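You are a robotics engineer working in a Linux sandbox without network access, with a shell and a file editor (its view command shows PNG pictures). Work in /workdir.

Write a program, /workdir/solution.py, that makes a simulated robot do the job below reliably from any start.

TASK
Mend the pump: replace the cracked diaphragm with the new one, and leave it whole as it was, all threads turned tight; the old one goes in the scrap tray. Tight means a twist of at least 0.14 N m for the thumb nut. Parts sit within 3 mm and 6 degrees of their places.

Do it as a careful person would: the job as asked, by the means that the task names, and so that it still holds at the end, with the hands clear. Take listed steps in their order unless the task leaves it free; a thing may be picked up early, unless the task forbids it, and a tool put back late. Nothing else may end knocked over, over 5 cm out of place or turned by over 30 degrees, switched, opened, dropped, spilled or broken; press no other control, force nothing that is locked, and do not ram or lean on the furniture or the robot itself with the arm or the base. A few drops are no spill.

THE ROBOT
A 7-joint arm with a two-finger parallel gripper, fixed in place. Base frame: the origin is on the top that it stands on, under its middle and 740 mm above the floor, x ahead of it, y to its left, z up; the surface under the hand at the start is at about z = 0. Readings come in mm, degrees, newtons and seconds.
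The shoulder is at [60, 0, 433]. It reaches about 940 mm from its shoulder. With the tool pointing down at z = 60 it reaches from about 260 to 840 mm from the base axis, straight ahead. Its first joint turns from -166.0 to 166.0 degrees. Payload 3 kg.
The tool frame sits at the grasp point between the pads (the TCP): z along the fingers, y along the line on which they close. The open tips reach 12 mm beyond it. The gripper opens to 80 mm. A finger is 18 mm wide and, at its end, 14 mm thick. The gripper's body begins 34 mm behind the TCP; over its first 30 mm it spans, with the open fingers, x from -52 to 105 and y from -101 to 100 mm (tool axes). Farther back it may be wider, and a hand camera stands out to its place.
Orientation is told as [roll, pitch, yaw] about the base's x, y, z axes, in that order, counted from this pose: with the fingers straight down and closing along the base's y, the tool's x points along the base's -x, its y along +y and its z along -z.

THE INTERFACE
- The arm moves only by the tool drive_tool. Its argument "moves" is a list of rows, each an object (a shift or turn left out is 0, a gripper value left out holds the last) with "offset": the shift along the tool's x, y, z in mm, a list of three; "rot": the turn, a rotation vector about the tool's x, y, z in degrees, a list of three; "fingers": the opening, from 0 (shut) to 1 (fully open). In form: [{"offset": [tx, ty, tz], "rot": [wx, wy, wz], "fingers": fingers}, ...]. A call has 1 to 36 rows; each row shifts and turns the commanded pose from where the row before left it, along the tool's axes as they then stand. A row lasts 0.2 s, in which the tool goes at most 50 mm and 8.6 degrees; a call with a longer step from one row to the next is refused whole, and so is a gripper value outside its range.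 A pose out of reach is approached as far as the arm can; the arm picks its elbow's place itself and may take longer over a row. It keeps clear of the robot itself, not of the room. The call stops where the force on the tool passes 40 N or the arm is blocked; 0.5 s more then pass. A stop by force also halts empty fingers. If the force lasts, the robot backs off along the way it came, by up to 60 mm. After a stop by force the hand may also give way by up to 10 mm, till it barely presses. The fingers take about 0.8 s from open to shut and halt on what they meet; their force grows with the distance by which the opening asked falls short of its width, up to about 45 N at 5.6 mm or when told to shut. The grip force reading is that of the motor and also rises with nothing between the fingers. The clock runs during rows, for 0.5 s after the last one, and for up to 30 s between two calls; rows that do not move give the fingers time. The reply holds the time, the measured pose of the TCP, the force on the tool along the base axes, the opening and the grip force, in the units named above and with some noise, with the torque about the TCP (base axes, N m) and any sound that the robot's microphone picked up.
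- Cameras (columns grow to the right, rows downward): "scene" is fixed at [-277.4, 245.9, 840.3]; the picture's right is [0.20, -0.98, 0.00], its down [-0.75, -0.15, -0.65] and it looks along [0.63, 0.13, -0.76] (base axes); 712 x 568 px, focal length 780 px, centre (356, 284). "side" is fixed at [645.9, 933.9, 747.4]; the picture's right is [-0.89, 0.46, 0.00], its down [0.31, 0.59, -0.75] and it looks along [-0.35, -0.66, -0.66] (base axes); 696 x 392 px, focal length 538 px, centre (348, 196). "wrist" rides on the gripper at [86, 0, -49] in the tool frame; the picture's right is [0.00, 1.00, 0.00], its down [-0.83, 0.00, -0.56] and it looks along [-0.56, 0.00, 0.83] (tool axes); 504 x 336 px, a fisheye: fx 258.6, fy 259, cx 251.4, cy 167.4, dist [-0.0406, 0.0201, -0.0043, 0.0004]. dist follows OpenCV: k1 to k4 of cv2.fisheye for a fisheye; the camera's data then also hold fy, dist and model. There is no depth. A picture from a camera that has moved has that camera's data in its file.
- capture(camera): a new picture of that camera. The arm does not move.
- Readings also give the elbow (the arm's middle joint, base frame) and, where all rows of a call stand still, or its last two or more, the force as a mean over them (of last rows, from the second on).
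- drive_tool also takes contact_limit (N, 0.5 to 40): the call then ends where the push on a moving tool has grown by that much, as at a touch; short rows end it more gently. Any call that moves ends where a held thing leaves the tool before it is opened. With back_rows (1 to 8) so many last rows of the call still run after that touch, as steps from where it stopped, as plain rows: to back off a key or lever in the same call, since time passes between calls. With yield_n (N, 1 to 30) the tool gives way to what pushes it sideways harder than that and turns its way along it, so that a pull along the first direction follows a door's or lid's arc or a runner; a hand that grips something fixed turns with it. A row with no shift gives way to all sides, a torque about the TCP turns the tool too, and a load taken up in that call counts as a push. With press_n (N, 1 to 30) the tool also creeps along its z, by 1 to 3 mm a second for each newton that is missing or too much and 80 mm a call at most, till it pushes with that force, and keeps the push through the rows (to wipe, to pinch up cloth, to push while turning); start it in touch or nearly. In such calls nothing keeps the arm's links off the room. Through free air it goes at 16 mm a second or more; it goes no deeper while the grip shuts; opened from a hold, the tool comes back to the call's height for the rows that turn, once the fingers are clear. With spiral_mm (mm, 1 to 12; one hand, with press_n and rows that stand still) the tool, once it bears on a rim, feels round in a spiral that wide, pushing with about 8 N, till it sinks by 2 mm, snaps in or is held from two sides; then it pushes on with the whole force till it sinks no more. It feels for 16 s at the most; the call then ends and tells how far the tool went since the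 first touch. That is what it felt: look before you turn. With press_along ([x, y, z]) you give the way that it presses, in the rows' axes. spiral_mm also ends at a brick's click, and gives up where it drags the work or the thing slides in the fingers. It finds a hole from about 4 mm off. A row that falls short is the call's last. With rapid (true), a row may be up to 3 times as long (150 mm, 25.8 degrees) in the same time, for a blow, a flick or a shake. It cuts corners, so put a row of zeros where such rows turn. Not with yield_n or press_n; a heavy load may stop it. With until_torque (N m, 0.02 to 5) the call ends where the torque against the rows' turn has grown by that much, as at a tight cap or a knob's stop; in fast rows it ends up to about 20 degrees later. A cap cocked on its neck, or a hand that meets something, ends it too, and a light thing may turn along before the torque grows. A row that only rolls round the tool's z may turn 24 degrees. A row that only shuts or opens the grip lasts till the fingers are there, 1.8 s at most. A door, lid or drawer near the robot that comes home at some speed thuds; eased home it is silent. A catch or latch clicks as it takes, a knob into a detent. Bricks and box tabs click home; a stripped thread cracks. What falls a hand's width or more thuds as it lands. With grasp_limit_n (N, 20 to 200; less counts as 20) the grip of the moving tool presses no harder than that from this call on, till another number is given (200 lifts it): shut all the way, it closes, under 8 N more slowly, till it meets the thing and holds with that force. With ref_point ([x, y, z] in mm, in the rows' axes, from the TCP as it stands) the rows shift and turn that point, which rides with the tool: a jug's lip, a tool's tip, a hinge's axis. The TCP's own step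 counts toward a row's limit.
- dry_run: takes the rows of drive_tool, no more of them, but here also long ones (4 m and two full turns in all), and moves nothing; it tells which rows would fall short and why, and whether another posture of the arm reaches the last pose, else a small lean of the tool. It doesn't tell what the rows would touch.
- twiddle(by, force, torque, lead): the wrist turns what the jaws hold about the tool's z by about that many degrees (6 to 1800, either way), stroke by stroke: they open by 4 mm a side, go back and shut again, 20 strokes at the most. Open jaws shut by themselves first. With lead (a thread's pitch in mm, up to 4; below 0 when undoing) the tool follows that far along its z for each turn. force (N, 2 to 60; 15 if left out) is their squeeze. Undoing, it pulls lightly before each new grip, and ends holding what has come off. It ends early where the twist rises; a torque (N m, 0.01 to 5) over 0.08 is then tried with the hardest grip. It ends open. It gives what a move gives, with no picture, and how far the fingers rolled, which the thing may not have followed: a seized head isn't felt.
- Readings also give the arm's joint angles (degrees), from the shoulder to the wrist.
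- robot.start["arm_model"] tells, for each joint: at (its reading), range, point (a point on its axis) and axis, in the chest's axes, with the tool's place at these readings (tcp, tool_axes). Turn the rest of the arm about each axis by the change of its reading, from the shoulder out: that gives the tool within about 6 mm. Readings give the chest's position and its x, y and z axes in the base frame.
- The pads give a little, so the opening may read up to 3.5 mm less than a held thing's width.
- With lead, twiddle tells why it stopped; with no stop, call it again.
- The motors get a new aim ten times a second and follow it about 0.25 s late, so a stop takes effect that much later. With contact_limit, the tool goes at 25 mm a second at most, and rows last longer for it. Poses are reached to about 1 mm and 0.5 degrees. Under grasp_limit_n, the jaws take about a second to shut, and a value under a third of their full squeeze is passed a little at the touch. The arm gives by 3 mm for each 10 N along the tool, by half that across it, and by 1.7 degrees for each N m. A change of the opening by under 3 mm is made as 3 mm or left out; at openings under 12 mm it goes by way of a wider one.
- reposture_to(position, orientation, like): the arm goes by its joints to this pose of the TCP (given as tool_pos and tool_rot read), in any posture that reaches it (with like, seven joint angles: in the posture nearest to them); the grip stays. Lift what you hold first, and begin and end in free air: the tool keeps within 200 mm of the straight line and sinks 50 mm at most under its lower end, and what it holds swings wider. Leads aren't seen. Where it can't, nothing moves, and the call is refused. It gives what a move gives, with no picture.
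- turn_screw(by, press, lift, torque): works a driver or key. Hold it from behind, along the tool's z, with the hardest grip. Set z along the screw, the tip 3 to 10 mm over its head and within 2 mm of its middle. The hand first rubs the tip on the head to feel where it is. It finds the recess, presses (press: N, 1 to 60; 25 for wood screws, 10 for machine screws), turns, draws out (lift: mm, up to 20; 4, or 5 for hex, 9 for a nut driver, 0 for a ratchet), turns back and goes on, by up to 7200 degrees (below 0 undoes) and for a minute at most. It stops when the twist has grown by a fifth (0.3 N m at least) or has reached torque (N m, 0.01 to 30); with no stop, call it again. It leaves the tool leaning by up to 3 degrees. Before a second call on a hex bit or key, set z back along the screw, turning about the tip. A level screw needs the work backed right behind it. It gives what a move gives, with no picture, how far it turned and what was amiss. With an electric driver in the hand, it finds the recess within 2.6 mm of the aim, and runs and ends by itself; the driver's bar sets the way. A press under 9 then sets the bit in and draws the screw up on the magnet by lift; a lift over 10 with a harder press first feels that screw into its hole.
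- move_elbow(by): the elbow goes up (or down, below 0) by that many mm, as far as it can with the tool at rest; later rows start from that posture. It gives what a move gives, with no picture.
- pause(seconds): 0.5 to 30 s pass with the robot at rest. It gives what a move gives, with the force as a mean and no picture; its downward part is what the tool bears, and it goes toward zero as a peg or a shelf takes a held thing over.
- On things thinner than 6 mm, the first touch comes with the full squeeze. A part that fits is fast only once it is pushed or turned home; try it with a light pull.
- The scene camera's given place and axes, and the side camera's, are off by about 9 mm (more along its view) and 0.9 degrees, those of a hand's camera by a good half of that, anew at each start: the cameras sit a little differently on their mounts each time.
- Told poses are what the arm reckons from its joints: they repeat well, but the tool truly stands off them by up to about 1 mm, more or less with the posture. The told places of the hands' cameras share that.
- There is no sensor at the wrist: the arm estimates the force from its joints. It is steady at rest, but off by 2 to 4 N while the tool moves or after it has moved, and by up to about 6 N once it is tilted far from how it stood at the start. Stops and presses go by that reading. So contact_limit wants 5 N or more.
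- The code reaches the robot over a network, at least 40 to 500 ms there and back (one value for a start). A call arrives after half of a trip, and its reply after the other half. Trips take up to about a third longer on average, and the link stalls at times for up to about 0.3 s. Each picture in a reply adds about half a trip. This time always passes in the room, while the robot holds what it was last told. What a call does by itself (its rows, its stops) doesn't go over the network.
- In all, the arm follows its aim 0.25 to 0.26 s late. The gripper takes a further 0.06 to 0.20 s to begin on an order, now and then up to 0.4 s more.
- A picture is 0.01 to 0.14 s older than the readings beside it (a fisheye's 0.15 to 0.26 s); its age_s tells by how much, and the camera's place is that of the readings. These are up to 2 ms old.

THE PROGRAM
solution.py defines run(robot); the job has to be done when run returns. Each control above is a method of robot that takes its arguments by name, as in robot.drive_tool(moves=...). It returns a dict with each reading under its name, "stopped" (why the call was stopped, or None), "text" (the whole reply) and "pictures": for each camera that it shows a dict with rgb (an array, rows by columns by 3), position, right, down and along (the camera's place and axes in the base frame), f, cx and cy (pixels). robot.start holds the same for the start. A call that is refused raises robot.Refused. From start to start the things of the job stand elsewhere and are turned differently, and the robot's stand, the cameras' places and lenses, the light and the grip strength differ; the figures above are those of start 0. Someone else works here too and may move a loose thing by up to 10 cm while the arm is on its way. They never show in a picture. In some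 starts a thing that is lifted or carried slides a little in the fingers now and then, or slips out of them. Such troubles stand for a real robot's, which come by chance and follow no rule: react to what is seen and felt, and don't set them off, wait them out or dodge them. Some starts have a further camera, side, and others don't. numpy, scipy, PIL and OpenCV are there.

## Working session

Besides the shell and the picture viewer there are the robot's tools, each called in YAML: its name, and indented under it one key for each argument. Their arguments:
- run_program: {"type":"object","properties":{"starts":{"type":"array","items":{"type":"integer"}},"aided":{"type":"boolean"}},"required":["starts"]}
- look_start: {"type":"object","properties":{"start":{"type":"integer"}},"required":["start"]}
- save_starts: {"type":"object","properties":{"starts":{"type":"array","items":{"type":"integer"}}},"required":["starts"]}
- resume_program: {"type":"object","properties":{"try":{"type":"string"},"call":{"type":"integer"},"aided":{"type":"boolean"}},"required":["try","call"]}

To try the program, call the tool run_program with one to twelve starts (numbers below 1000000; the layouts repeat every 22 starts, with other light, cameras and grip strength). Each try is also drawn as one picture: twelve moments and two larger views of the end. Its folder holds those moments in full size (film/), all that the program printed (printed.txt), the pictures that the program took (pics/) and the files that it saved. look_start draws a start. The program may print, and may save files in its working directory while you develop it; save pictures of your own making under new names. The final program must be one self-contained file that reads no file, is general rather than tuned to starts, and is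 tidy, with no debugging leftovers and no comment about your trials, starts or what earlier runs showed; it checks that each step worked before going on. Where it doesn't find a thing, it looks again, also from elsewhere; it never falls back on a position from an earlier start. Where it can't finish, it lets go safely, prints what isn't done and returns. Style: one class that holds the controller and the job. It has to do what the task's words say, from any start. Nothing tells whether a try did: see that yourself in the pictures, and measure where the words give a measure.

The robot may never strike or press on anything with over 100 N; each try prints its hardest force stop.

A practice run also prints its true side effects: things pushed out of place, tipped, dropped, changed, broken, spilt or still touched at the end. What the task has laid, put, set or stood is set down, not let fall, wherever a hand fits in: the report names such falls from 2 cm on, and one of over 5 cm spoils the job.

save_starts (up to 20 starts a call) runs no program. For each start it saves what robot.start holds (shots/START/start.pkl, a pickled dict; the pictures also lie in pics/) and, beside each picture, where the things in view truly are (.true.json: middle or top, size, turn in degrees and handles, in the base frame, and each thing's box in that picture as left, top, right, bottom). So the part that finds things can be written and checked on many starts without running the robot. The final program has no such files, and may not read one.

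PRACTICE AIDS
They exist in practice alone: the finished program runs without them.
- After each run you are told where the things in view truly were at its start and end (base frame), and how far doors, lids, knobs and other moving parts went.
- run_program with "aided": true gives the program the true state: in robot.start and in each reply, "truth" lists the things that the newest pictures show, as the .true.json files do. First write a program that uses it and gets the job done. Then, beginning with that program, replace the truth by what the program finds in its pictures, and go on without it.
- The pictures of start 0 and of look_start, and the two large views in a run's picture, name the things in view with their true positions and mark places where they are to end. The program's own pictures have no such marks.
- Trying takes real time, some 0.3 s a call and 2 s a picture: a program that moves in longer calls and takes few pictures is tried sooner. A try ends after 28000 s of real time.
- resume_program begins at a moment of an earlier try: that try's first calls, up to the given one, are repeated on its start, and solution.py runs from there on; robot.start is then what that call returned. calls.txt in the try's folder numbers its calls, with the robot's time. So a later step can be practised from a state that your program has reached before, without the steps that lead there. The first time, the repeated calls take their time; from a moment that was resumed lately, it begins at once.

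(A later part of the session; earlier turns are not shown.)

```bash
cd /workdir && cat dev/geom.py dev/solid.py dev/parts.py dev/motion.py
```

```text
import dataclasses
import functools
import itertools
import math
import re
from types import SimpleNamespace as Record

import cv2
import numpy as np
from scipy import ndimage
from scipy.optimize import least_squares
from scipy.spatial.distance import cdist
from scipy.spatial.transform import Rotation

# ---------------------------------------------------------------- poses

UP = np.array([0.0, 0.0, 1.0])
FINGERS_DOWN = np.diag([-1.0, 1.0, -1.0])


def wrap(angle, period=360.0):
    return (angle + period / 2) % period - period / 2


def polar(radius, angle, z=0.0):
    return np.array([radius * math.cos(math.radians(angle)), radius * math.sin(math.radians(angle)), z])


def bearing(v):
    return math.degrees(math.atan2(v[1], v[0]))


def unit(v):
    return v / np.maximum(np.linalg.norm(v, axis=-1, keepdims=True), 1e-9)


def frame(place=(0, 0, 0), turn=(0, 0, 0)):
    """A 4 x 4 pose from a place and a rotation vector in degrees."""
    pose = np.eye(4)
    pose[:3, :3] = Rotation.from_rotvec(turn, degrees=True).as_matrix()
    pose[:3, 3] = place
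    return pose


def level(place, yaw):
    return frame(place, (0, 0, yaw))


def hand_at(place, yaw, lean=0.0):
    """The tool pointing down; a positive lean tips the hand away from its camera's side."""
    pose = level(place, yaw) @ frame(turn=(0, lean, 0))
    pose[:3, :3] = pose[:3, :3] @ FINGERS_DOWN
    return pose


def inverse(pose):
    out = np.eye(4)
    out[:3, :3] = pose[:3, :3].T
    out[:3, 3] = -pose[:3, :3].T @ pose[:3, 3]
    return out


def apply(pose, points):
    return np.asarray(points, float) @ pose[:3, :3].T + pose[:3, 3]


def shifted(pose, by):
    return frame(by) @ pose


def yaw_of(pose):
    return bearing(pose[:3, 1]) - 90.0


def tilt_of(pose):
    return angle_between(pose[:3, 2], UP)


def angle_between(a, b):
    return math.degrees(math.acos(np.clip(unit(a) @ unit(b), -1, 1)))


def turn_between(a, b):
    """The rotation vector, in degrees and in a's axes, that turns a into b."""
    return Rotation.from_matrix(a[:3, :3].T @ b[:3, :3]).as_rotvec(degrees=True)


def alike(a, b):
    return math.dist(a[:3, 3], b[:3, 3]) < 15 and np.linalg.norm(turn_between(a, b)) < 17


# ---------------------------------------------------------------- cameras

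def colour_of(rgb):
    """Brightness and two hues of each pixel, against the picture's middling grey."""
    rgb = np.asarray(rgb, np.float32)[..., :3] + 3
    top = rgb.max(2)
    neutral = (rgb.min(2) > 0.75 * top) & (top > 60)
    rgb = rgb / (np.median(rgb[neutral], 0) if neutral.any() else 128)
    mean = rgb.mean(2)
    return np.dstack([0.35 * np.log(mean), *(-np.diff(rgb, axis=2).transpose(2, 0, 1) / (mean + 0.1))])


def make_view(picture):
    pose = np.eye(4)
    u, _, vt = np.linalg.svd(np.array([picture['right'], picture['down'], picture['along']], float).T)
    pose[:3, :3] = u @ vt
    pose[:3, 3] = picture['position']
    return Record(colour=colour_of(picture['rgb']), pose=pose, hand=[], dist=picture.get('dist'),
                  focal=np.array([picture['f'], picture.get('fy', picture['f'])], float),
                  centre=np.array([picture['cx'], picture['cy']], float))


def fisheye_gain(view, theta):
    k, t = view.dist, theta * theta
    return 1 + t * (k[0] + t * (k[1] + t * (k[2] + t * k[3])))


def to_pixels(view, q):
    """Pixels of points given in the camera's own axes."""
    if view.dist is None:
        return view.centre + view.focal * q[..., :2] / np.maximum(q[..., 2:], 1e-3)
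    r = np.hypot(q[..., 0], q[..., 1]) + 1e-9
    theta = np.arctan2(r, q[..., 2])
    return view.centre + view.focal * q[..., :2] * (theta * fisheye_gain(view, theta) / r)[..., None]


def to_rays(view, pixels):
    """Unit rays, in the camera's own axes, through pixels."""
    m = (np.asarray(pixels, float) - view.centre) / view.focal
    if view.dist is None:
        return unit(np.concatenate([m, np.ones_like(m[..., :1])], -1))
    bent = theta = np.linalg.norm(m, axis=-1, keepdims=True) + 1e-9
    for _ in range(4):
        theta = bent / fisheye_gain(view, theta)
    return np.concatenate([m / bent * np.sin(theta), np.cos(theta)], -1)


def project(view, points):
    return to_pixels(view, apply(inverse(view.pose), points))


def sight_lines(view, pixels):
    return to_rays(view, pixels) @ view.pose[:3, :3].T


def on_plane(view, pixels, z):
    eye, rays = view.pose[:3, 3], sight_lines(view, pixels)
    return eye + rays * (z - eye[2]) / np.minimum(rays[..., 2:], -1e-3)


def sample(image, pixels):
    """Bilinear samples of an image at pixels of any shape; zero outside it."""
    flat = np.asarray(pixels, np.float32).reshape(-1, 2)
    count, width = len(flat), 1024
    grid = np.zeros((count // width + 1, width, 2), np.float32)
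    grid.reshape(-1, 2)[:count] = flat
    out = cv2.remap(image, grid, None, cv2.INTER_LINEAR, borderMode=cv2.BORDER_CONSTANT)
    return out.reshape((-1,) + image.shape[2:])[:count].reshape(np.shape(pixels)[:-1] + image.shape[2:])


# ---------------------------------------------------------------- solids

# Paints as (brightness, red against green, green against blue), all measured against the bench.
COLOURS = {'bench': (-0.02, 0, 0), 'grey': (-0.08, 0, 0), 'slate': (-0.17, 0, 0), 'black': (-0.4, 0, 0),
           'hole': (-0.55, 0, 0), 'white': (0.11, 0.03, 0.03), 'brown': (-0.2, 0.27, 0.25), 'brass': (-0.1, 0.3, 0.55),
           'yellow': (-0.1, 0.26, 0.88), 'orange': (-0.1, 0.86, 0.45), 'blue': (-0.2, -0.35, -0.63),
           'paper': (0.09, 0.05, 0.07), 'hand': (0, 0, 0)}
PAINTS = tuple(COLOURS)
PALETTE = np.array(list(COLOURS.values()))


def rod(paint, place, radius, length, turn=(0, 0, 0)):
    return paint, frame(place, turn), (radius, radius, length), True


def block(paint, place, half_x, half_y, height, yaw=0.0):
    return paint, level(place, yaw), (half_x, half_y, height), False


def solid(pieces):
    """Rods and blocks, each rising along its own z, gathered into one body."""
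    paints, poses, sizes, rounds = zip(*pieces)
    return Record(paint=np.array([PAINTS.index(p) for p in paints]), pose=np.array(poses),
                  size=np.array(sizes, float), round=np.array(rounds))


def joined(placed):
    """One body from (body, pose) pairs."""
    return Record(paint=np.concatenate([b.paint for b, _ in placed]),
                  pose=np.concatenate([pose @ b.pose for b, pose in placed]),
                  size=np.concatenate([b.size for b, _ in placed]),
                  round=np.concatenate([b.round for b, _ in placed]))


def cast(body, eye, rays):
    """For each ray: the distance to the body, the piece that is hit (-1 for none) and whether on an end face."""
    axes = body.pose[:, :3, :3].astype(np.float32)
    start = np.einsum('mj,mjk->km', eye - body.pose[:, :3, 3], axes).astype(np.float32)
    step = [rays.astype(np.float32) @ axes[:, :, k].T + np.float32(1e-7) for k in range(3)]
    size = body.size.T.astype(np.float32)

    def slab(k, low, high):
        a, b = (low - start[k]) / step[k], (high - start[k]) / step[k]
        return np.minimum(a, b), np.maximum(a, b)

    with np.errstate(divide='ignore', invalid='ignore'):
        z_in, z_out = slab(2, 0, size[2])
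        (x_in, x_out), (y_in, y_out) = slab(0, -size[0], size[0]), slab(1, -size[1], size[1])
        a = step[0] ** 2 + step[1] ** 2
        middle = -(start[0] * step[0] + start[1] * step[1]) / a
        half = np.sqrt(size[0] ** 2 / a - ((start[0] * step[1] - start[1] * step[0]) / a) ** 2)
        side_in = np.where(body.round, middle - half, np.maximum(x_in, y_in))
        side_out = np.where(body.round, middle + half, np.minimum(x_out, y_out))
        enter = np.maximum(side_in, z_in)
        enter = np.where((enter < np.minimum(side_out, z_out)) & (enter > 0), enter, np.inf)
    piece = enter.argmin(1)
    each = np.arange(len(rays))
    distance = enter[each, piece]
    return distance, np.where(np.isfinite(distance), piece, -1), z_in[each, piece] > side_in[each, piece]


def outlines(body, eye, spacing):
    """Points along the rims, edges and silhouettes of every piece, with their directions and pieces."""
    points, tangents, owners = [], [], []

    def line(a, b):
        count = int(np.linalg.norm(np.subtract(b, a)) / spacing)
        part = (np.arange(count)[:, None] + 0.5) / max(count, 1)
        return a + part * np.subtract(b, a), np.tile(unit(np.subtract(b, a)), (count, 1))

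    for k, (pose, (sx, sy, height), is_round) in enumerate(zip(body.pose, body.size, body.round)):
        levels = (height,) if height < 0.5 else (0.0, height)
        if is_round:
            angle = np.linspace(0, 2 * np.pi, max(12, int(2 * np.pi * sx / spacing)), endpoint=False)
            ring = np.stack([np.cos(angle), np.sin(angle), 0 * angle], 1)
            curves = [(sx * ring + z * UP, ring[:, [1, 0, 2]] * [-1, 1, 0]) for z in levels]
            seen_from = apply(inverse(pose), eye)
            spread = math.degrees(math.acos(min(1.0, sx / max(math.hypot(*seen_from[:2]), 1e-6))))
            feet = [polar(sx, bearing(seen_from) + sign * spread) for sign in (-1, 1)]
        else:
            feet = [np.array([sx * i, sy * j, 0.0]) for i, j in ((1, 1), (-1, 1), (-1, -1), (1, -1))]
            curves = [line(feet[i - 1] + z * UP, feet[i] + z * UP) for i in range(4) for z in levels]
        curves += [line(foot, foot + height * UP) for foot in feet]
        points.append(apply(pose, np.concatenate([c[0] for c in curves])))
        tangents.append(np.concatenate([c[1] for c in curves]) @ pose[:3, :3].T)
        owners.append(np.full(len(points[-1]), k))
    return np.concatenate(points), np.concatenate(tangents), np.concatenate(owners)


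def visible_edges(view, body, pose, around=()):
    """The edges of a body at a pose that a view shows as a change of paint, with the other bodies around it.

    Each has a point in the body's frame, a pixel, a normal and the change of colour along that normal.
    """
    eye = view.pose[:3, 3]
    scene = joined([(body, pose), *around, *view.hand])
    spacing = max(1.0, 2.5 * np.linalg.norm(pose[:3, 3] - eye) / view.focal[0])
    points, tangents, owner = outlines(joined([(body, pose)]), eye, spacing)
    pixels = project(view, points)
    along = unit(project(view, points + 0.2 * tangents) - pixels)
    normal = np.stack([-along[:, 1], along[:, 0]], 1)
    reach = np.linalg.norm(points - eye, axis=1)
    sides = [cast(scene, eye, sight_lines(view, pixels + s * 0.6 * normal)) for s in (-1, 1)]
    (far_a, piece_a, _), (far_b, piece_b, _) = sides
    paint_a, paint_b = (np.where(p < 0, 0, scene.paint[p]) for p in (piece_a, piece_b))
    keep = ((piece_a == owner) & (far_b > reach - 1.5)) | ((piece_b == owner) & (far_a > reach - 1.5))
    change = PALETTE[paint_b] - PALETTE[paint_a]
    keep &= (np.linalg.norm(change, axis=1) > 0.1) & (np.maximum(paint_a, paint_b) != PAINTS.index('hand'))
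    keep &= np.all((pixels > 3) & (pixels < np.array(view.colour.shape[1::-1]) - 4), axis=1)
    return Record(point=apply(inverse(pose), points[keep]), pixel=pixels[keep], normal=normal[keep], change=change[keep])


def skeleton(body):
    """Points all over a body's edges."""
    if not hasattr(body, 'skeleton'):
        body.skeleton = outlines(body, 1e4 * UP, 6.0)[0]
    return body.skeleton


def rested(body, pose, top):
    """The pose, raised or lowered until the body rests on a top."""
    return shifted(pose, (top - apply(pose, skeleton(body))[:, 2].min()) * UP)


def distances(body, points):
    """How far each point lies outside the body; below zero within it."""
    q = np.einsum('nmj,mjk->nmk', points[:, None] - body.pose[:, :3, 3], body.pose[:, :3, :3])
    across = np.where(body.round, np.hypot(q[..., 0], q[..., 1]) - body.size[:, 0],
                      (np.abs(q[..., :2]) - body.size[:, :2]).max(-1))
    return np.maximum(across, np.maximum(-q[..., 2], q[..., 2] - body.size[:, 2])).min(1)


# ---------------------------------------------------------------- the pump's parts (mm; origin in the middle of the underside)

LUGS = (90.0, 210.0, 330.0)
STUD_CIRCLE, NUT_HEAD = 40.0, 21.0


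def lugged(paint, height, holes=True):
    pieces = [rod(paint, (0, 0, 0), 28.4, height)]
    for a in LUGS:
        pieces += [rod(paint, polar(STUD_CIRCLE, a), 7.5, height), block(paint, polar(32, a), 6, 5.2, height, a)]
        if holes:
            pieces += [rod('hole', polar(STUD_CIRCLE, a, z), 3.1, 0.05) for z in (-0.05, height)]
    return pieces


def diaphragm(paint):
    return solid(lugged(paint, 12) + [rod('white', polar(15, a + 180, 12), 7.3, 0.3) for a in LUGS])


NUT = solid([rod('brass', (0, 0, 0), 5.75, 16.2), rod('brass', (0, 0, 16.2), 12.3, 9.8)]
            + [rod('hole', (0, 0, z), 2.1, 0.05) for z in (-0.05, 26)])
RING = solid([rod('orange', (0, 0, 0), 27, 4.6), rod('hand', (0, 0, 4.6), 23, 0.02)])
BARE_VALVE = solid(lugged('white', 12.2) + [rod('white', (0, 0, 12.2), 19, 4.45)]
                   + [rod('black', polar(12, a + 180, 16.65), 4.8, 0.05) for a in LUGS])
VALVE = joined([(BARE_VALVE, frame()), (RING, frame(12 * UP))])
HEAD = solid(lugged('black', 8) + [rod('black', (0, 0, 8), 23.3, 12.3), rod('black', (0, 0, 8), 21, 15)]
             + [rod('slate', (s * 22, 0, 14.7), 5.5, 24, (0, s * 90, 0)) for s in (-1, 1)]
             + [block('grey', (0, 0, 23), 13, 1.8, 0.05)])
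MOTOR = solid([block('grey', (0, 0, 0), 70, 55, 5), rod('grey', (0, 0, 5), 36, 10), rod('black', (0, 0, 15), 29, 50)]
              + [(p, shifted(q, 65 * UP), s, r) for p, q, s, r in lugged('grey', 15, False)]
              + [rod('grey', polar(STUD_CIRCLE, a, 80), 2.5, 45) for a in LUGS])
OLD, NEW = diaphragm('brown'), diaphragm('blue')
TRAY = solid([block('yellow', (0, 0, 0), 75, 65, 4)] + [block('yellow', (s * 73, 0, 0), 2, 65, 28) for s in (-1, 1)]
             + [block('yellow', (0, s * 63, 0), 75, 2, 28) for s in (-1, 1)])
LEAFLET = solid([('paper', frame(turn=(-28, 0, 0)), (210, 1.5, 301), False), block('hand', (0, 72, 0), 208, 70, 2)])
PUMP = joined([(MOTOR, frame()), (OLD, frame(80 * UP)), (VALVE, frame(92 * UP)), (HEAD, frame(109 * UP))]
              + [(NUT, frame(polar(STUD_CIRCLE, a, 118))) for a in LUGS])


@functools.lru_cache(maxsize=32)
def hand(opening):
    """The gripper with its wrist and camera, in the tool's frame."""
    pieces = [block('hand', (0, 0, -100), 32, 102, 66), block('hand', (-39, 0, -100), 14, 18, 66),
              block('hand', (0, 0, -250), 46, 46, 150), block('hand', (87, 0, -66), 19, 15, 32),
              block('hand', (50, 0, -70), 19, 10, 16)]
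    for side in (-1, 1):
        pieces += [block('hand', (0, side * (opening / 2 + 7), -12), 9, 7, 24),
                   block('hand', (0, side * (opening / 2 + 17), -34), 11, 13, 22)]
    return solid(pieces)


@dataclasses.dataclass(eq=False)
class Thing:
    """Something loose on the bench, and what is known of where it is."""
    name: str
    body: Record
    paint: str                      # the patch of colour that gives it away
    across: tuple                   # the least and the most width of that patch
    height: float
    seat: float = None              # the height of its underside in the whole pump
    repeat: float = 120.0           # the turn after which it looks the same
    lies: tuple = (0, 180)          # the tilts at which it comes to rest on a top
    lodges: tuple = (18, 38, 60, 142, 162)  # further tilts, on or against other things
    sure: float = 0.72              # the score of a fit that needs no second look
    width: float = 56.0
    grip: float = 14.2              # the height of the TCP over its underside
    squeeze: float = 0.0            # the opening that is asked for to hold it
    elbow_room: float = 57.0
    pose: np.ndarray = None
    astray: bool = False            # its pose is no more than a guess
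    fell: bool = False              # it has left the hand without being set down
    shunned: list = dataclasses.field(default_factory=list)  # grips that have failed


# ---------------------------------------------------------------- ways for the hand

SHOULDER = np.array([60.0, 0.0, 433.0])
CRUISE, LOFTY = 190.0, 380.0
WRIST_MIDDLE, WRIST_SPAN, ARM_RADIUS = -45.0, 136.0, 66.0


def azimuth(place):
    return bearing(place[:2] - SHOULDER[:2])


def easy_yaw(place):
    """The tool's yaw that puts the last joint in the middle of its range."""
    return azimuth(place) - WRIST_MIDDLE


def wrist_strain(pose):
    return wrap(yaw_of(pose) - easy_yaw(pose[:3, 3]))


def wrist_offset(pose):
    """How far out from the shoulder the wrist is, and how far above it."""
    wrist = apply(pose, (0, 0, -210)) - SHOULDER
    return math.hypot(*wrist[:2]) - 88, wrist[2]


def forearm(pose):
    """The middles of balls that about cover the wrist and the forearm, which bulges to its left."""
    hub, axis = apply(pose, (0, 0, -210)), pose[:3, 2]
    span, out = math.dist(hub, SHOULDER), unit(hub - SHOULDER)
    along = min(326.0, (326 ** 2 - 430 ** 2 + span ** 2) / (2 * span))
    back = unit(SHOULDER + along * out + (80 + math.sqrt(326 ** 2 - along ** 2)) * unit(UP - out[2] * out) - hub)
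    left = unit(np.cross(axis, back))
    wrist = hub + 88 * np.cross(left, axis)
    return np.array([hub - 25 * axis, wrist, wrist + 70 * left, wrist + 100 * back + 55 * left, wrist + 200 * back + 20 * left])


def raised(pose, z):
    """The pose at another height, drawn away from the base as far as the folded elbow needs."""
    pose = shifted(pose, (z - pose[2, 3]) * UP)
    out, up = wrist_offset(pose)
    return shifted(pose, polar(max(0.0, math.sqrt(max(0.0, 205 ** 2 - up ** 2)) - out), azimuth(pose[:3, 3])))


def way_down(pose, top, step=40):
    return [raised(pose, z) for z in np.arange(top, max(60, pose[2, 3] + 4), -step)] + [pose]


def backed(tool, by):
    return tool @ frame(-by * UP)


def rows_along(poses, strain, step, swing=8.4):
    """Rows that lead through the poses, turning the way that keeps the last joint in its range."""
    rows, last = [], poses[0]
    strains = [strain + wrap(wrist_strain(last) - strain)] + [wrist_strain(pose) for pose in poses[1:]]
    for start, goal, turn in zip(poses, poses[1:], np.diff(strains)):
        turn += wrap(azimuth(goal[:3, 3]) - azimuth(start[:3, 3]))
        rest, way = turn_between(frame(turn=turn * UP) @ start, goal), goal[:3, 3] - start[:3, 3]
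        count = max(1, math.ceil(max(np.linalg.norm(way) / step, (abs(turn) + np.linalg.norm(rest)) / swing)))
        for share in np.arange(1, count + 1) / count:
            pose = frame(turn=share * turn * UP) @ start @ frame(turn=share * rest)
            pose[:3, 3] = start[:3, 3] + share * way
            rows.append({'offset': (inverse(last) @ pose)[:3, 3].tolist(), 'rot': turn_between(last, pose).tolist()})
            last = pose
    return rows


def roll(by, lead=0.0):
    """Rows that roll the tool round its z, following a thread's lead."""
    count = max(1, math.ceil(abs(by) / 24))
    return [{'rot': [0, 0, by / count], 'offset': [0, 0, lead * by / count / 360]}] * count
```

View /workdir/runs/021_start9/film.png

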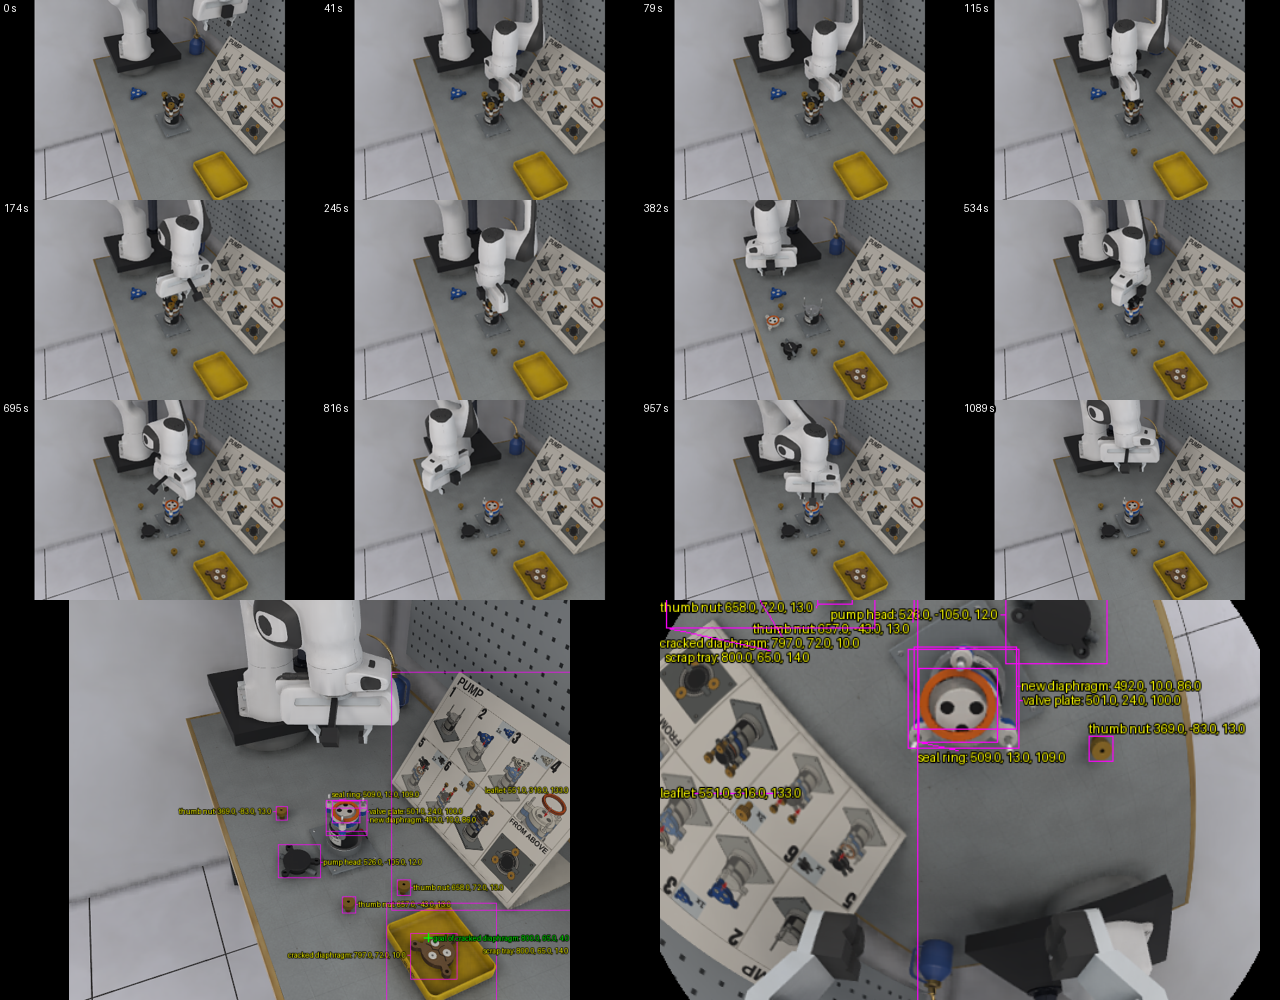

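```bash
cd /workdir && sed -n 168,520p dev/job.py
```

```text
            high = self.look_round(rough.pose[:3, 3], LOFTY)
            rough = best_of(map(pump_in, high))
            if rough.score < 0.8 * LIKELY:
                continue
            place, near = rough.pose[:3, 3], []
            for k in range(3):
                self.travel(hand_at(place + polar(35, 120 * k, CRUISE), easy_yaw(place) + 120 - 120 * k))
                near.append(self.look())
            found = max((fit(high + near, PUMP, rough.pose @ frame(turn=turn * UP), reaches=(8, 5, 3, 2), roam=16,
                             mount_freedom=(6, 6, 10, 1, 1, 1)) for turn in (0, 120, 240)), key=lambda f: f.score)
            if found.score > 0.62:
                self.pump, self.mount = found.pose, found.mount
                for view in high:
                    view.pose = view.pose @ self.mount
                return high
        raise RuntimeError('the pump is not to be found')

    def survey(self):
        """Learns where the pump, the loose things and the free bench are."""
        views = self.find_pump()
        for part in (self.head, self.valve, self.old):
            part.pose = shifted(self.pump, part.seat * UP)
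        for nut, lug in zip(self.nuts, LUGS):
            nut.pose = self.pump @ frame(polar(STUD_CIRCLE, lug, NUT_SEAT))
        for item in (self.new, self.tray):
            found = best_of(self.recognise([view], item) for view in views)
            item.pose = found.pose if found.score > LIKELY else None
        self.ground, self.walls = free_bench(views, self.pump[:3, 3], self.scene())
        found = leaflet_in(views, self.pump, self.walls, self.scene())
        if found.score > LIKELY:
            self.leaflet.pose = found.pose
            self.walls[self.gaps(self.leaflet, outline(self.walls, self.pump[:3, 3])) < 35] = NO_LIMIT

    def candidates(self, views, item):
        """Points of the bench where views show an unexplained patch of the thing's paint."""
        places, centre = [], self.pump[:3, 3]
        for view in views:
            for place in patches(view, item.paint, item.height / 2, item.across, self.scene(item)):
                in_bounds = math.dist(place, centre) < 600 and (self.ground is None or margin(self.ground, centre, place) > -70)
                if in_bounds and all(math.dist(place[:2], other[:2]) > 15 for other in places):
                    places.append(place * [1, 1, 0])
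        return places

    def on_pump(self, item):
        return item.pose is not None and item.pose[2, 3] > 60 and math.dist(item.pose[:2, 3], self.pump[:2, 3]) < 65

    def taken(self, item, pose):
        """Tells whether a nut is taken for another one."""
        return pose is not None and item.body is NUT and any(
            nut is not item and math.dist(apply(nut.pose, NUT_HEAD * UP), apply(pose, NUT_HEAD * UP)) < 15 for nut in self.nuts)

    def stud_poses(self, part):
        """The ways in which a part may hang or sit on the studs."""
        if part.body is NUT:
            poses = [self.pump @ frame(polar(STUD_CIRCLE, lug, NUT_START)) for lug in LUGS]
            return [pose for pose in poses if not self.taken(part, pose)]
        return [self.pump @ level(z * UP, turn) for z in np.arange(part.seat, STUD_TIP + 3, 4)
                for turn in np.arange(0, part.repeat, 60)]

    def recognise(self, views, item):
        """The best fit of a thing in views: where it was, on the studs, or wherever its paint shows."""
        around, fits = self.scene(item), []
        if item.pose is not None:
            fits.append(search(views, item.body, [item.pose], around, roam=8))
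        for place in self.candidates(views, item):
            fits.append(search(views, item.body, resting_poses(item, place), around, roam=30 if item is self.tray else 14))
        if item.seat is not None and len(views) == 2:
            fits.append(search(views, item.body, self.stud_poses(item), around, roam=4, freedom=LOOSE))
            if best_of(fits).score < item.sure:
                for middle in crossings(views, item.paint, item.across, around)[:4]:
                    fits.append(search(views, item.body, any_poses(item, middle), around, roam=10, freedom=ADRIFT))
                    fits[-1].weight *= 0.8
        return best_of(found for found in fits if not self.taken(item, found.pose))

    def recognise_valve(self, views):
        """The best fit of the valve plate, which may have lost its ring."""
        fits = []
        for self.valve.body in (VALVE, BARE_VALVE):
            fits.append(self.recognise(views, self.valve))
        if fits[0].score >= fits[1].score - 0.03 and self.ring.pose is None:
            self.valve.body = VALVE
        return fits[self.valve.body is BARE_VALVE]

    def views_over(self, place):
        """Takes two views of a place, one by one, from the travelling height and not across the pump."""
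        out, from_pump = math.dist(place[:2], SHOULDER[:2]), place[:2] - self.pump[:2, 3]
        stand = SHOULDER * [1, 1, 0] + polar(np.clip(out, 300, 740), azimuth(place), CRUISE)
        while self.gaps(self.leaflet, stand[None] + 30 * UP)[0] < 110:
            stand += 10 * unit(self.pump[:3, 3] + CRUISE * UP - stand)
        yaw = yaw_of(self.aim)
        if out > 740 or out < 280:
            yaw = azimuth(place) + 180 * (out > 740)
        elif 25 < np.linalg.norm(from_pump) < 140:
            yaw = bearing(from_pump) + 180
        strain = np.clip(wrap(yaw - easy_yaw(stand)), -WRIST_SPAN, WRIST_SPAN)
        self.travel(hand_at(stand, easy_yaw(stand) + strain))
        yield self.look()
        self.drive(roll(math.copysign(80, strain)) + [{}])
        yield self.look()

    def places_to_try(self, item):
        """Where to look for a thing: where it was, at the pump, then at whatever views from high up show of its paint."""
        if item.pose is not None:
            yield item.pose[:3, 3]
            yield self.pump[:3, 3]
        for x, y in ((0, 0), (0, -130), (230, -60), (-230, -60)):
            stand = apply(self.pump, (x, y, 0))
            if 280 < math.dist(stand[:2], SHOULDER[:2]) < 740:
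                places = self.candidates(self.look_round(stand, LOFTY), item)
                yield from [place for place in sorted(places, key=lambda p: math.dist(p, stand))
                            if margin(self.walls, self.pump[:3, 3], place) > 0][:5]

    def locate(self, item):
        """Finds where a thing lies now, and gives the views that showed it."""
        for place in self.places_to_try(item):
            for _ in range(3):
                taking = self.views_over(place)
                views = [next(taking)]
                known = item.pose is not None and not item.astray
                found = search(views, item.body, [item.pose] if known else [], self.scene(item), roam=8)
                if found.score < item.sure:
                    views.append(next(taking))
                    found = self.recognise_valve(views) if item is self.valve else self.recognise(views, item)
                if found.score < LIKELY:
                    break
                if math.dist(found.pose[:2, 3], place[:2]) < 45:
                    item.pose, item.astray = squared(item, found.pose), False
                    return views
                place, item.astray = found.pose[:3, 3], True
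        raise RuntimeError(f'the {item.name} is not to be found')

    def measure_grip(self):
        """Looks at how the held part sits in the fingers; tells whether it could be made out."""
        view, part = self.look(), self.held
        around, best = self.scene(part), Record(score=0.0)
        for slide, tip in itertools.product((0, 4, 8), (0, 12, -12, 26, -26)):
            guess = self.tool @ frame(slide * UP, (0, tip, 0)) @ self.grip
            found = fit([view], part.body, guess, around, (2, 2, 3, 4, 4, 4), (6, 4, 2, 2), roam=6)
            best = found if found.score > best.score + 0.03 else best
            if best.score > (0.85 if part.body is NUT else 0.62):
                break
        if best.score > LIKELY:
            self.grip = inverse(self.tool) @ best.pose
        return best.score > LIKELY

    # ------------------------------------------------------------ planning

    def gaps(self, item, points):
        """How far points are from a thing, if its place is known."""
        return np.full(len(points), NO_LIMIT) if item.pose is None else distances(item.body, apply(inverse(item.pose), points))

    def room(self, poses, opening, but=None):
        """How near the hand comes to anything in these poses of the tool."""
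        body, centre, placed = hand(round(opening)), self.pump[:3, 3], self.scene(but, self.held)
        things, marks = joined(placed), np.concatenate([apply(pose, skeleton(other)) for other, pose in placed])
        points = skeleton(body)
        tips = points[:, 2] > -1
        least = np.inf
        for tool in poses:
            at, arm = apply(tool, points), forearm(tool)
            least = min(least, (at[:, 2] + 3 * tips).min(), distances(things, at[tips] + 3 * UP).min(),
                        distances(body, apply(inverse(tool), marks)).min(), self.gaps(self.leaflet, at).min() - 4,
                        min(distances(things, arm).min(), arm[:, 2].min()) - ARM_RADIUS,
                        (margin(self.walls, centre, at) + WALL_SLANT * at[:, 2]).min(),
                        (margin(self.walls, centre, arm) + WALL_SLANT * arm[:, 2]).min() - ARM_RADIUS)
            if least < 0:
                break
        return least

    def room_to_lay(self, tool):
        return self.room([raised(tool, tool[2, 3] + rise) for rise in (0, 20, 45, 90, 150)], self.width + 10)

    def nut_grips(self, nut):
        """Grips on a nut with their openings and costs; the best leave it least to turn before it stands."""
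        axis, points = nut.pose[:3, 2], apply(nut.pose, skeleton(NUT))
        for turn, lean in itertools.product(range(0, 360, 15), (0, 12, -12, 24, -24, -29, 35, 45, 52)):
            tool = backed(hand_at(apply(nut.pose, NUT_HEAD * UP), bearing(axis) + turn, lean), nut.grip - NUT_HEAD)
            across = apply(inverse(tool), points)[:, 1]
            tool = tool @ frame((0, (across.max() + across.min()) / 2, 0))
            lowest = apply(tool, [(9, 0, 12), (-9, 0, 12)])[:, 2].min()
            x, y, z = axis @ tool[:3, :3]
            needed = math.degrees(math.atan2(x, -z))
            cost = 90 * abs(y) + 0.3 * abs(needed) + 0.3 * abs(lean) + max(0, needed - 50, -28 - needed)
            yield shifted(tool, max(0, points[:, 2].min() + 1.5 - lowest) * UP), np.ptp(across) + 12, cost

    def plate_grips(self, part):
        """Grips across the body of a flat part, between its lugs and off the head's ports."""
        face = face_up(part)
        height = part.grip if face is part.pose else max(part.grip, part.height)
        for turn, lean in itertools.product(range(30, 390, 60), (0,) if self.on_pump(part) else (0, 10, -10, 20, -20, 30)):
            if part is not self.head or turn % 180 != 90:
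                tool = face @ hand_at((height + 9 * abs(math.sin(math.radians(lean)))) * UP, turn, lean)
                awkward = face is part.pose and abs(wrist_strain(self.seating(part, inverse(tool) @ face))) > WRIST_SPAN
                yield tool, part.width + 14, 0.7 * abs(lean) + 3 * (turn % 120 != 30) + 30 * awkward

    def lug_grips(self, part):
        """Grips on a lug of a part that lies upside down, with the camera away from its body."""
        for lug, lean in itertools.product(LUGS[:1] if part is self.head else LUGS, (-14, -7, 0)):
            depth = 10 if part is self.head else 10.5 - 9 * math.sin(math.radians(-lean))
            pivot = polar(STUD_CIRCLE, 180 - lug, part.height - depth + 4)
            yield backed(face_up(part) @ hand_at(pivot, -lug, lean), 8), 27, lean / 2 - 60

    def best_grip(self, part):
        """The tool's pose and opening for taking a part, clear of its neighbours; None if there is no way."""
        grips = list(self.nut_grips(part) if part.body is NUT else self.plate_grips(part))
        if part in (self.head, self.valve, self.new) and tilt_of(part.pose) > 150 and not self.on_pump(part):
            grips += self.lug_grips(part)
        grips = sorted(((cost + abs(wrist_strain(tool)) / 40 + 45 * sum(alike(tool, other) for other in part.shunned), tool, opening)
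                        for tool, opening, cost in grips if abs(wrist_strain(tool)) < WRIST_SPAN + 14), key=lambda grip: grip[0])
        best = None
        for cost, tool, opening in grips:
            if best is not None and cost - 10 >= best[0]:
                break
            hover = backed(tool, 45)
            poses = [backed(tool, by) for by in (0, 12, 26, 45)] + [raised(hover, hover[2, 3] + rise) for rise in (40, 100)]
            room = self.room(poses, opening, part)
            cost -= min(room, 10)
            if room > 0.5 and (best is None or cost < best[0] - 0.5) and self.reachable(tool):
                best = cost, tool, opening
        return best and best[1:]

    def seating(self, part, grip):
        """The tool's pose that seats a part so held: as it was, or for the new one as is easiest on the wrist."""
        turns = (0, 120, 240) if part is self.new else (0,)
        return min((self.pump @ level(part.seat * UP, turn) @ inverse(grip) for turn in turns),
                   key=lambda pose: abs(wrist_strain(pose)))

    def free_spots(self, part):
        """Places of the bench where a part can be stood and taken up again, those near the pump and in the open first."""
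        centre = self.pump[:3, 3]
        spots = centre + np.array([polar(r, a) for r in range(130, 400, 12) for a in range(0, 360, 4)])
        rings = spots[:, None] + (part.elbow_room + 5) * np.array([polar(1, a) for a in range(0, 360, 15)])
        out, radius = np.linalg.norm(spots[:, :2] - SHOULDER[:2], axis=1), np.linalg.norm(spots - centre, axis=1)
        rim, wall = (cdist(spots, outline(limits, centre)).min(1) for limits in (self.ground, self.walls))
        tray = self.gaps(self.tray, spots + UP)
        others = [(item.pose[:3, 3], item.elbow_room) for item in self.parts if item.pose is not None and item is not part]
        spare = np.min([radius - 165, 710 - out, wall - 105, self.gaps(self.leaflet, spots) - 110,
                        2 * (tray - part.elbow_room - 25), 3 * margin(self.ground, centre, rings).min(1),
                        *(2 * (np.linalg.norm(spots[:, :2] - place[:2], axis=1) - part.elbow_room - room)
                          for place, room in others + self.taken_spots)], axis=0)
        cost = radius - np.minimum(np.minimum(rim, tray + 70), 170) + 10 * np.maximum(-spare, 0)
        return [spots[k] for k in np.argsort(cost) if spare[k] > -35 and out[k] > 310]

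    def lowered(self, tool, top):
        """The tool's pose, at the height where the held part rests on a top."""
        return rested(self.held.body, tool @ self.grip, top) @ inverse(self.grip)

    def stances(self):
        """Leans of the tool for standing the held part on the bench: as upright as the bench allows, then less."""
        axis = self.grip[:3, 2] * (1 if self.held.body is NUT or self.grip[2, 2] < 0 else -1)
        about, points = unit(np.cross(axis, -UP)), skeleton(hand(round(self.width)))
        for lean in np.arange(min(angle_between(axis, -UP), 60), -3, -2):
            tool = self.lowered(hand_at((0, 0, 0), 0) @ frame(turn=lean * about), 0)
            if (apply(tool, points)[:, 2] + 3 * (points[:, 2] > -1)).min() > 2.5:
                break
        return [frame(turn=share * lean * about) for share in ((1, 0.8, 0.4, 0) if lean > 6 else (1,))]

    def standing(self):
        """A free spot of the bench, and the pose of the tool that stands the held part on it."""
        spots = self.free_spots(self.held)[:160]
        for stance in self.stances():
            for spot in spots[:10] + spots[10::4]:
                for strain in (0, -45, 45, -90, 90, -135, 135):
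                    tool = hand_at(spot, easy_yaw(spot) + strain) @ stance
                    tool = self.lowered(shifted(tool, (spot - (tool @ self.grip)[:3, 3]) * [1, 1, 0]), 0)
                    if self.room_to_lay(tool) > 2 and self.reachable(tool):
                        return spot, tool
        raise RuntimeError(f'there is no room to put the {self.held.name} down')

    def swivel(self, tool):
        """From a pose at which a part, held by a lug, stands on edge: the poses that lay it over on its underside."""
        pivot, about = apply(inverse(self.grip), 8 * UP), tool[:3, 1]
        part, poses = tool @ self.grip, []
        for tilt in np.arange(tilt_of(part) - 6, 10, -6):
            points = apply(part, skeleton(self.held.body))
            foot = points[points[:, 2].argmin()]
            part = rested(self.held.body, frame(foot, 6 * about) @ frame(-foot) @ part, 0)
            turned = frame(turn=np.interp(tilt, (10, 64), (-ON_EDGE, 0)) * about) @ tool
            poses.append(shifted(turned, apply(part, pivot) - apply(turned, 8 * UP) - 2.5 * UP))
        return poses, part

    def tipping(self):
        """A free spot of the bench and the pose of the tool that stands the held part on edge there."""
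        for spot in self.free_spots(self.held)[:240:3]:
            for strain in (0, 30, -30, 60, -60, 90, -90, 120, -120):
                tool = hand_at(spot, easy_yaw(spot) + strain, ON_EDGE)
                tool = self.lowered(shifted(tool, -28 * unit(np.cross(tool[:3, 1], UP))), 0)
                poses = self.swivel(tool)[0]
                if (self.gaps(self.leaflet, forearm(tool)).min() > 160 and self.room_to_lay(tool) > 10
                        and self.room(poses[::2], 25) > 2 and self.reachable(tool, *poses[::4])):
                    return spot, tool
        raise RuntimeError(f'there is no room to turn the {self.held.name} over')

    def scrapping(self):
        """Poses of the tool that lay the held part in the tray, the plainest first."""
        options, points = [], apply(self.grip, skeleton(self.held.body))
        for x, y, lean, strain in itertools.product(range(-40, 41, 10), range(-20, 21, 10), (0, 12, -12, 24, -24, 32), range(-135, 136, 15)):
            place = apply(self.tray.pose, (x, y, 0))
            tool = frame(place, polar(lean, azimuth(place) + 90)) @ hand_at((0, 0, 0), easy_yaw(place) + strain)
            inside = np.abs(apply(inverse(self.tray.pose) @ tool, points)[:, :2]).max(0)
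            tool = shifted(tool, (TRAY_FLOOR - apply(tool, points)[:, 2].min()) * UP)
            stretch = math.hypot(*wrist_offset(tool))
            if inside[0] < 68 and inside[1] < 58 and stretch < 708:
                options.append((abs(lean) + math.hypot(x, y) / 5 + abs(strain) / 30 + max(0, 330 - stretch) / 3, tool))
        return [tool for _, tool in sorted(options, key=lambda option: option[0])]

    # ------------------------------------------------------------ handling

    def pick(self, part, far_views):
        """Takes a located part and lifts it clear; tells whether it is in the hand."""
        grip = self.best_grip(part)
        if grip is None:
            raise RuntimeError(f'the {part.name} lies where the hand cannot take it')
        tool, opening = grip
        part.astray = True
        part.shunned.append(tool)
        self.fingers(opening)
        if not self.travel(backed(tool, 45)):
            return False
        view, around = self.look(), self.scene(part)
        found = fit([*far_views, view], part.body, part.pose, around, LOOSE)
        if (fit([view], part.body, found.pose, around, (0.5,) * 6, (2,)).score < LIKELY
                or angle_between(found.pose[:3, 2], part.pose[:3, 2]) > 15):
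            return False
        mend = correction(part, part.pose, found.pose)
        tool, part.pose = mend @ tool, mend @ part.pose
        self.move(backed(tool, 28), step=15)
        self.feel(tool, 10, step=5)
        if math.dist(self.tool[:3, 3], tool[:3, 3]) < 3:
            self.fingers(part.squeeze)
            if max(9, opening - 25) < self.width < opening - 4:
                self.held, self.grip = part, inverse(self.tool) @ part.pose
                return self.lift_off()
            self.fingers(opening)
        self.move(backed(self.aim, 45), step=10)
        return False

    def lift_off(self):
        """Draws the held part back until it is clear of the studs or of what it lay among."""
        bottom = (self.aim @ self.grip)[2, 3]
        way = 35.0 if tilt_of(self.aim) < 172 else max(12.0, STUD_TIP + 6 - bottom if bottom > 60 else 0)
        free = self.feel(backed(self.aim, way), 25, step=5)
        if self.dropped():
            return False
        if free:
            self.held.shunned.clear()
        else:
            self.let_go()
        return free

    def let_go(self):
        part = self.held
        part.pose, part.astray, part.fell, self.held = self.tool @ self.grip, True, False, None
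```

```bash
cd /workdir && cat /tmp/crop.py; cat dev/sh.py; ls runs/021_start9 runs/021_start9/pics | head -30; sed -n 412,450p runs/021_start9/calls.txt | cut -c1-260
```

```text
import sys; sys.path.insert(0,'/workdir/dev')
from sh import *
def crop(run,i,p,half=60,size=330):
    v=view(run,i); u=project(v,np.array(p,float)); h=half*v.focal[0]/np.linalg.norm(v.pose[:3,3]-p)
    M=np.array([[size/2/h,0,size/2-u[0]*size/2/h],[0,size/2/h,size/2-u[1]*size/2/h]])
    im=cv2.warpAffine((255*(v.rgb/255.)**.75).astype(np.uint8),M,(size,size),flags=cv2.INTER_CUBIC); cv2.putText(im,f"{run[-7:]} #{i}",(5,15),0,.5,(255,255,0),1); return im
if __name__=='__main__': mont([crop(*a) for a in eval(sys.argv[1])],int(sys.argv[2]),'/workdir/v/m.png')
"""offline access to dbg shots: view(run,i), job(run,i)"""
import sys,pickle,cv2,numpy as np
sys.path.insert(0,'/workdir'); sys.path.insert(0,'/workdir/dev')
import solution as S
from solution import *
from mont import mont
from tools import load
np.set_printoptions(precision=2,suppress=True,linewidth=160)
_c={}
def shots(run):
    if run not in _c: _c[run]=pickle.load(open(f'/workdir/runs/{run}/shots.pkl','rb'))
    return _c[run]
def view(run,i):
    s=shots(run)[i]; p=dict(s['pic']); p['rgb']=cv2.imdecode(p['png'],1); v=make_view(p); v.rgb=p['rgb']
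    v.pose=v.pose@s['mount']; v.hand=[(hand(s['w']),s['tool'])]; v.s=s; return v
class R:
    def dry_run(s,moves): return dict(text='ok')
def job(run,i):
    s=shots(run)[i]; r=R(); r.start=load(0)[0]; j=S.PumpRepair(r); j.pump=s['pump']; j.mount=s['mount']; j.tool=j.aim=s['tool']; j.width=s['w']
    for t,p in zip(j.things if 'names' in s else [t for t in j.things if t is not j.ring],s['poses']): t.pose=p
    if s.get('bare'): j.valve.body=BARE_VALVE
    j.held=None if s['held'] is None else j.things[s['held']]; j.grip=s['grip']; j.look=lambda:view(run,i)
    j.ground,j.walls=s.get('limits') or (np.full(360,400.),np.full(360,1e3)); return j
def desc(p): return None if p is None else f"{p[:3,3].round(1)} yaw {yaw_of(p):.1f} tilt {tilt_of(p):.1f}"
def show(v,body,pose,around=(),sc=4,margin=12):
    im=cv2.resize((255*(v.rgb/255.)**.7).astype(np.uint8),None,fx=sc,fy=sc,interpolation=cv2.INTER_CUBIC)
    e=visible_edges(v,body,pose,around); f=lambda u:(int(round((u[0]+.5)*sc-.5)),int(round((u[1]+.5)*sc-.5)))
    if not len(e.pixel): return im[:10,:10]
    t,c=trace(v,e,3)
    for u,w,k in zip(e.pixel,t,c):
        if k>.3: cv2.circle(im,f(w),1,(255,0,0),-1)
        cv2.circle(im,f(u),1,(0,255,0) if k>.3 else (0,200,255),-1)
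    a=np.maximum(e.pixel.min(0)-margin,0).astype(int)*sc; b=(e.pixel.max(0)+margin).astype(int)*sc
    return im[a[1]:b[1],a[0]:b[0]].copy()
if __name__=='__main__':
    run=sys.argv[1]; sc=float(sys.argv[3]); crop=eval(sys.argv[5]) if len(sys.argv)>5 else None; ims=[]
    for i in eval(sys.argv[2]):
        v=view(run,i); im=v.rgb if not crop else v.rgb[crop[1]:crop[3],crop[0]:crop[2]]
        im=cv2.resize(im,None,fx=sc,fy=sc,interpolation=cv2.INTER_CUBIC); cv2.putText(im,f"{i} {v.s['tag']}",(5,20),0,0.6,(255,255,0),2); ims.append(im)
    mont(ims,int(sys.argv[4]),'/workdir/v/m.png')
runs/021_start9:
calls.txt
film
film.png
log.txt
pics
printed.txt
shots.pkl
solution.py

runs/021_start9/pics:
460_wrist.json
460_wrist.png
462_wrist.json
462_wrist.png
464_wrist.json
464_wrist.png
466_wrist.json
466_wrist.png
471_wrist.json
471_wrist.png
480_wrist.json
480_wrist.png
482_wrist.json
482_wrist.png
484_wrist.json
484_wrist.png
486_wrist.json
486_wrist.png
490_wrist.json
412 688.8 s drive_tool
413 688.9 s capture
414 691.0 s drive_tool
415 691.1 s capture
416 693.0 s drive_tool
417 693.1 s capture
418 693.3 s dry_run
419 694.9 s drive_tool
420 698.3 s drive_tool
421 698.4 s capture
422 699.7 s drive_tool
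423 701.5 s drive_tool
424 703.1 s drive_tool
425 703.9 s drive_tool
426 705.1 s drive_tool
427 706.4 s drive_tool
428 707.5 s drive_tool
429 708.5 s drive_tool
430 708.6 s capture
431 710.3 s drive_tool
432 710.4 s capture
433 714.8 s drive_tool
434 714.9 s capture
435 716.8 s drive_tool
436 716.9 s capture
437 717.2 s dry_run
438 718.6 s drive_tool
439 720.9 s drive_tool
440 721.0 s capture
441 722.3 s drive_tool
442 724.1 s drive_tool
443 725.1 s drive_tool
444 726.7 s drive_tool
445 726.8 s capture
446 728.9 s drive_tool
447 729.0 s capture
448 729.7 s capture
449 730.5 s dry_run
450 734.3 s drive_tool
```

```bash
cd /workdir && python3 dev/sh.py 021_start9 "[1,3,8,9,10,84]" 1.25 3 && cp v/m.png v/m1.png && python3 /tmp/crop.py "[('021_start9',i,(505,12,106),45,420) for i in (1,2,3,6,7,8)]" 3
```

```text
(no output)
```

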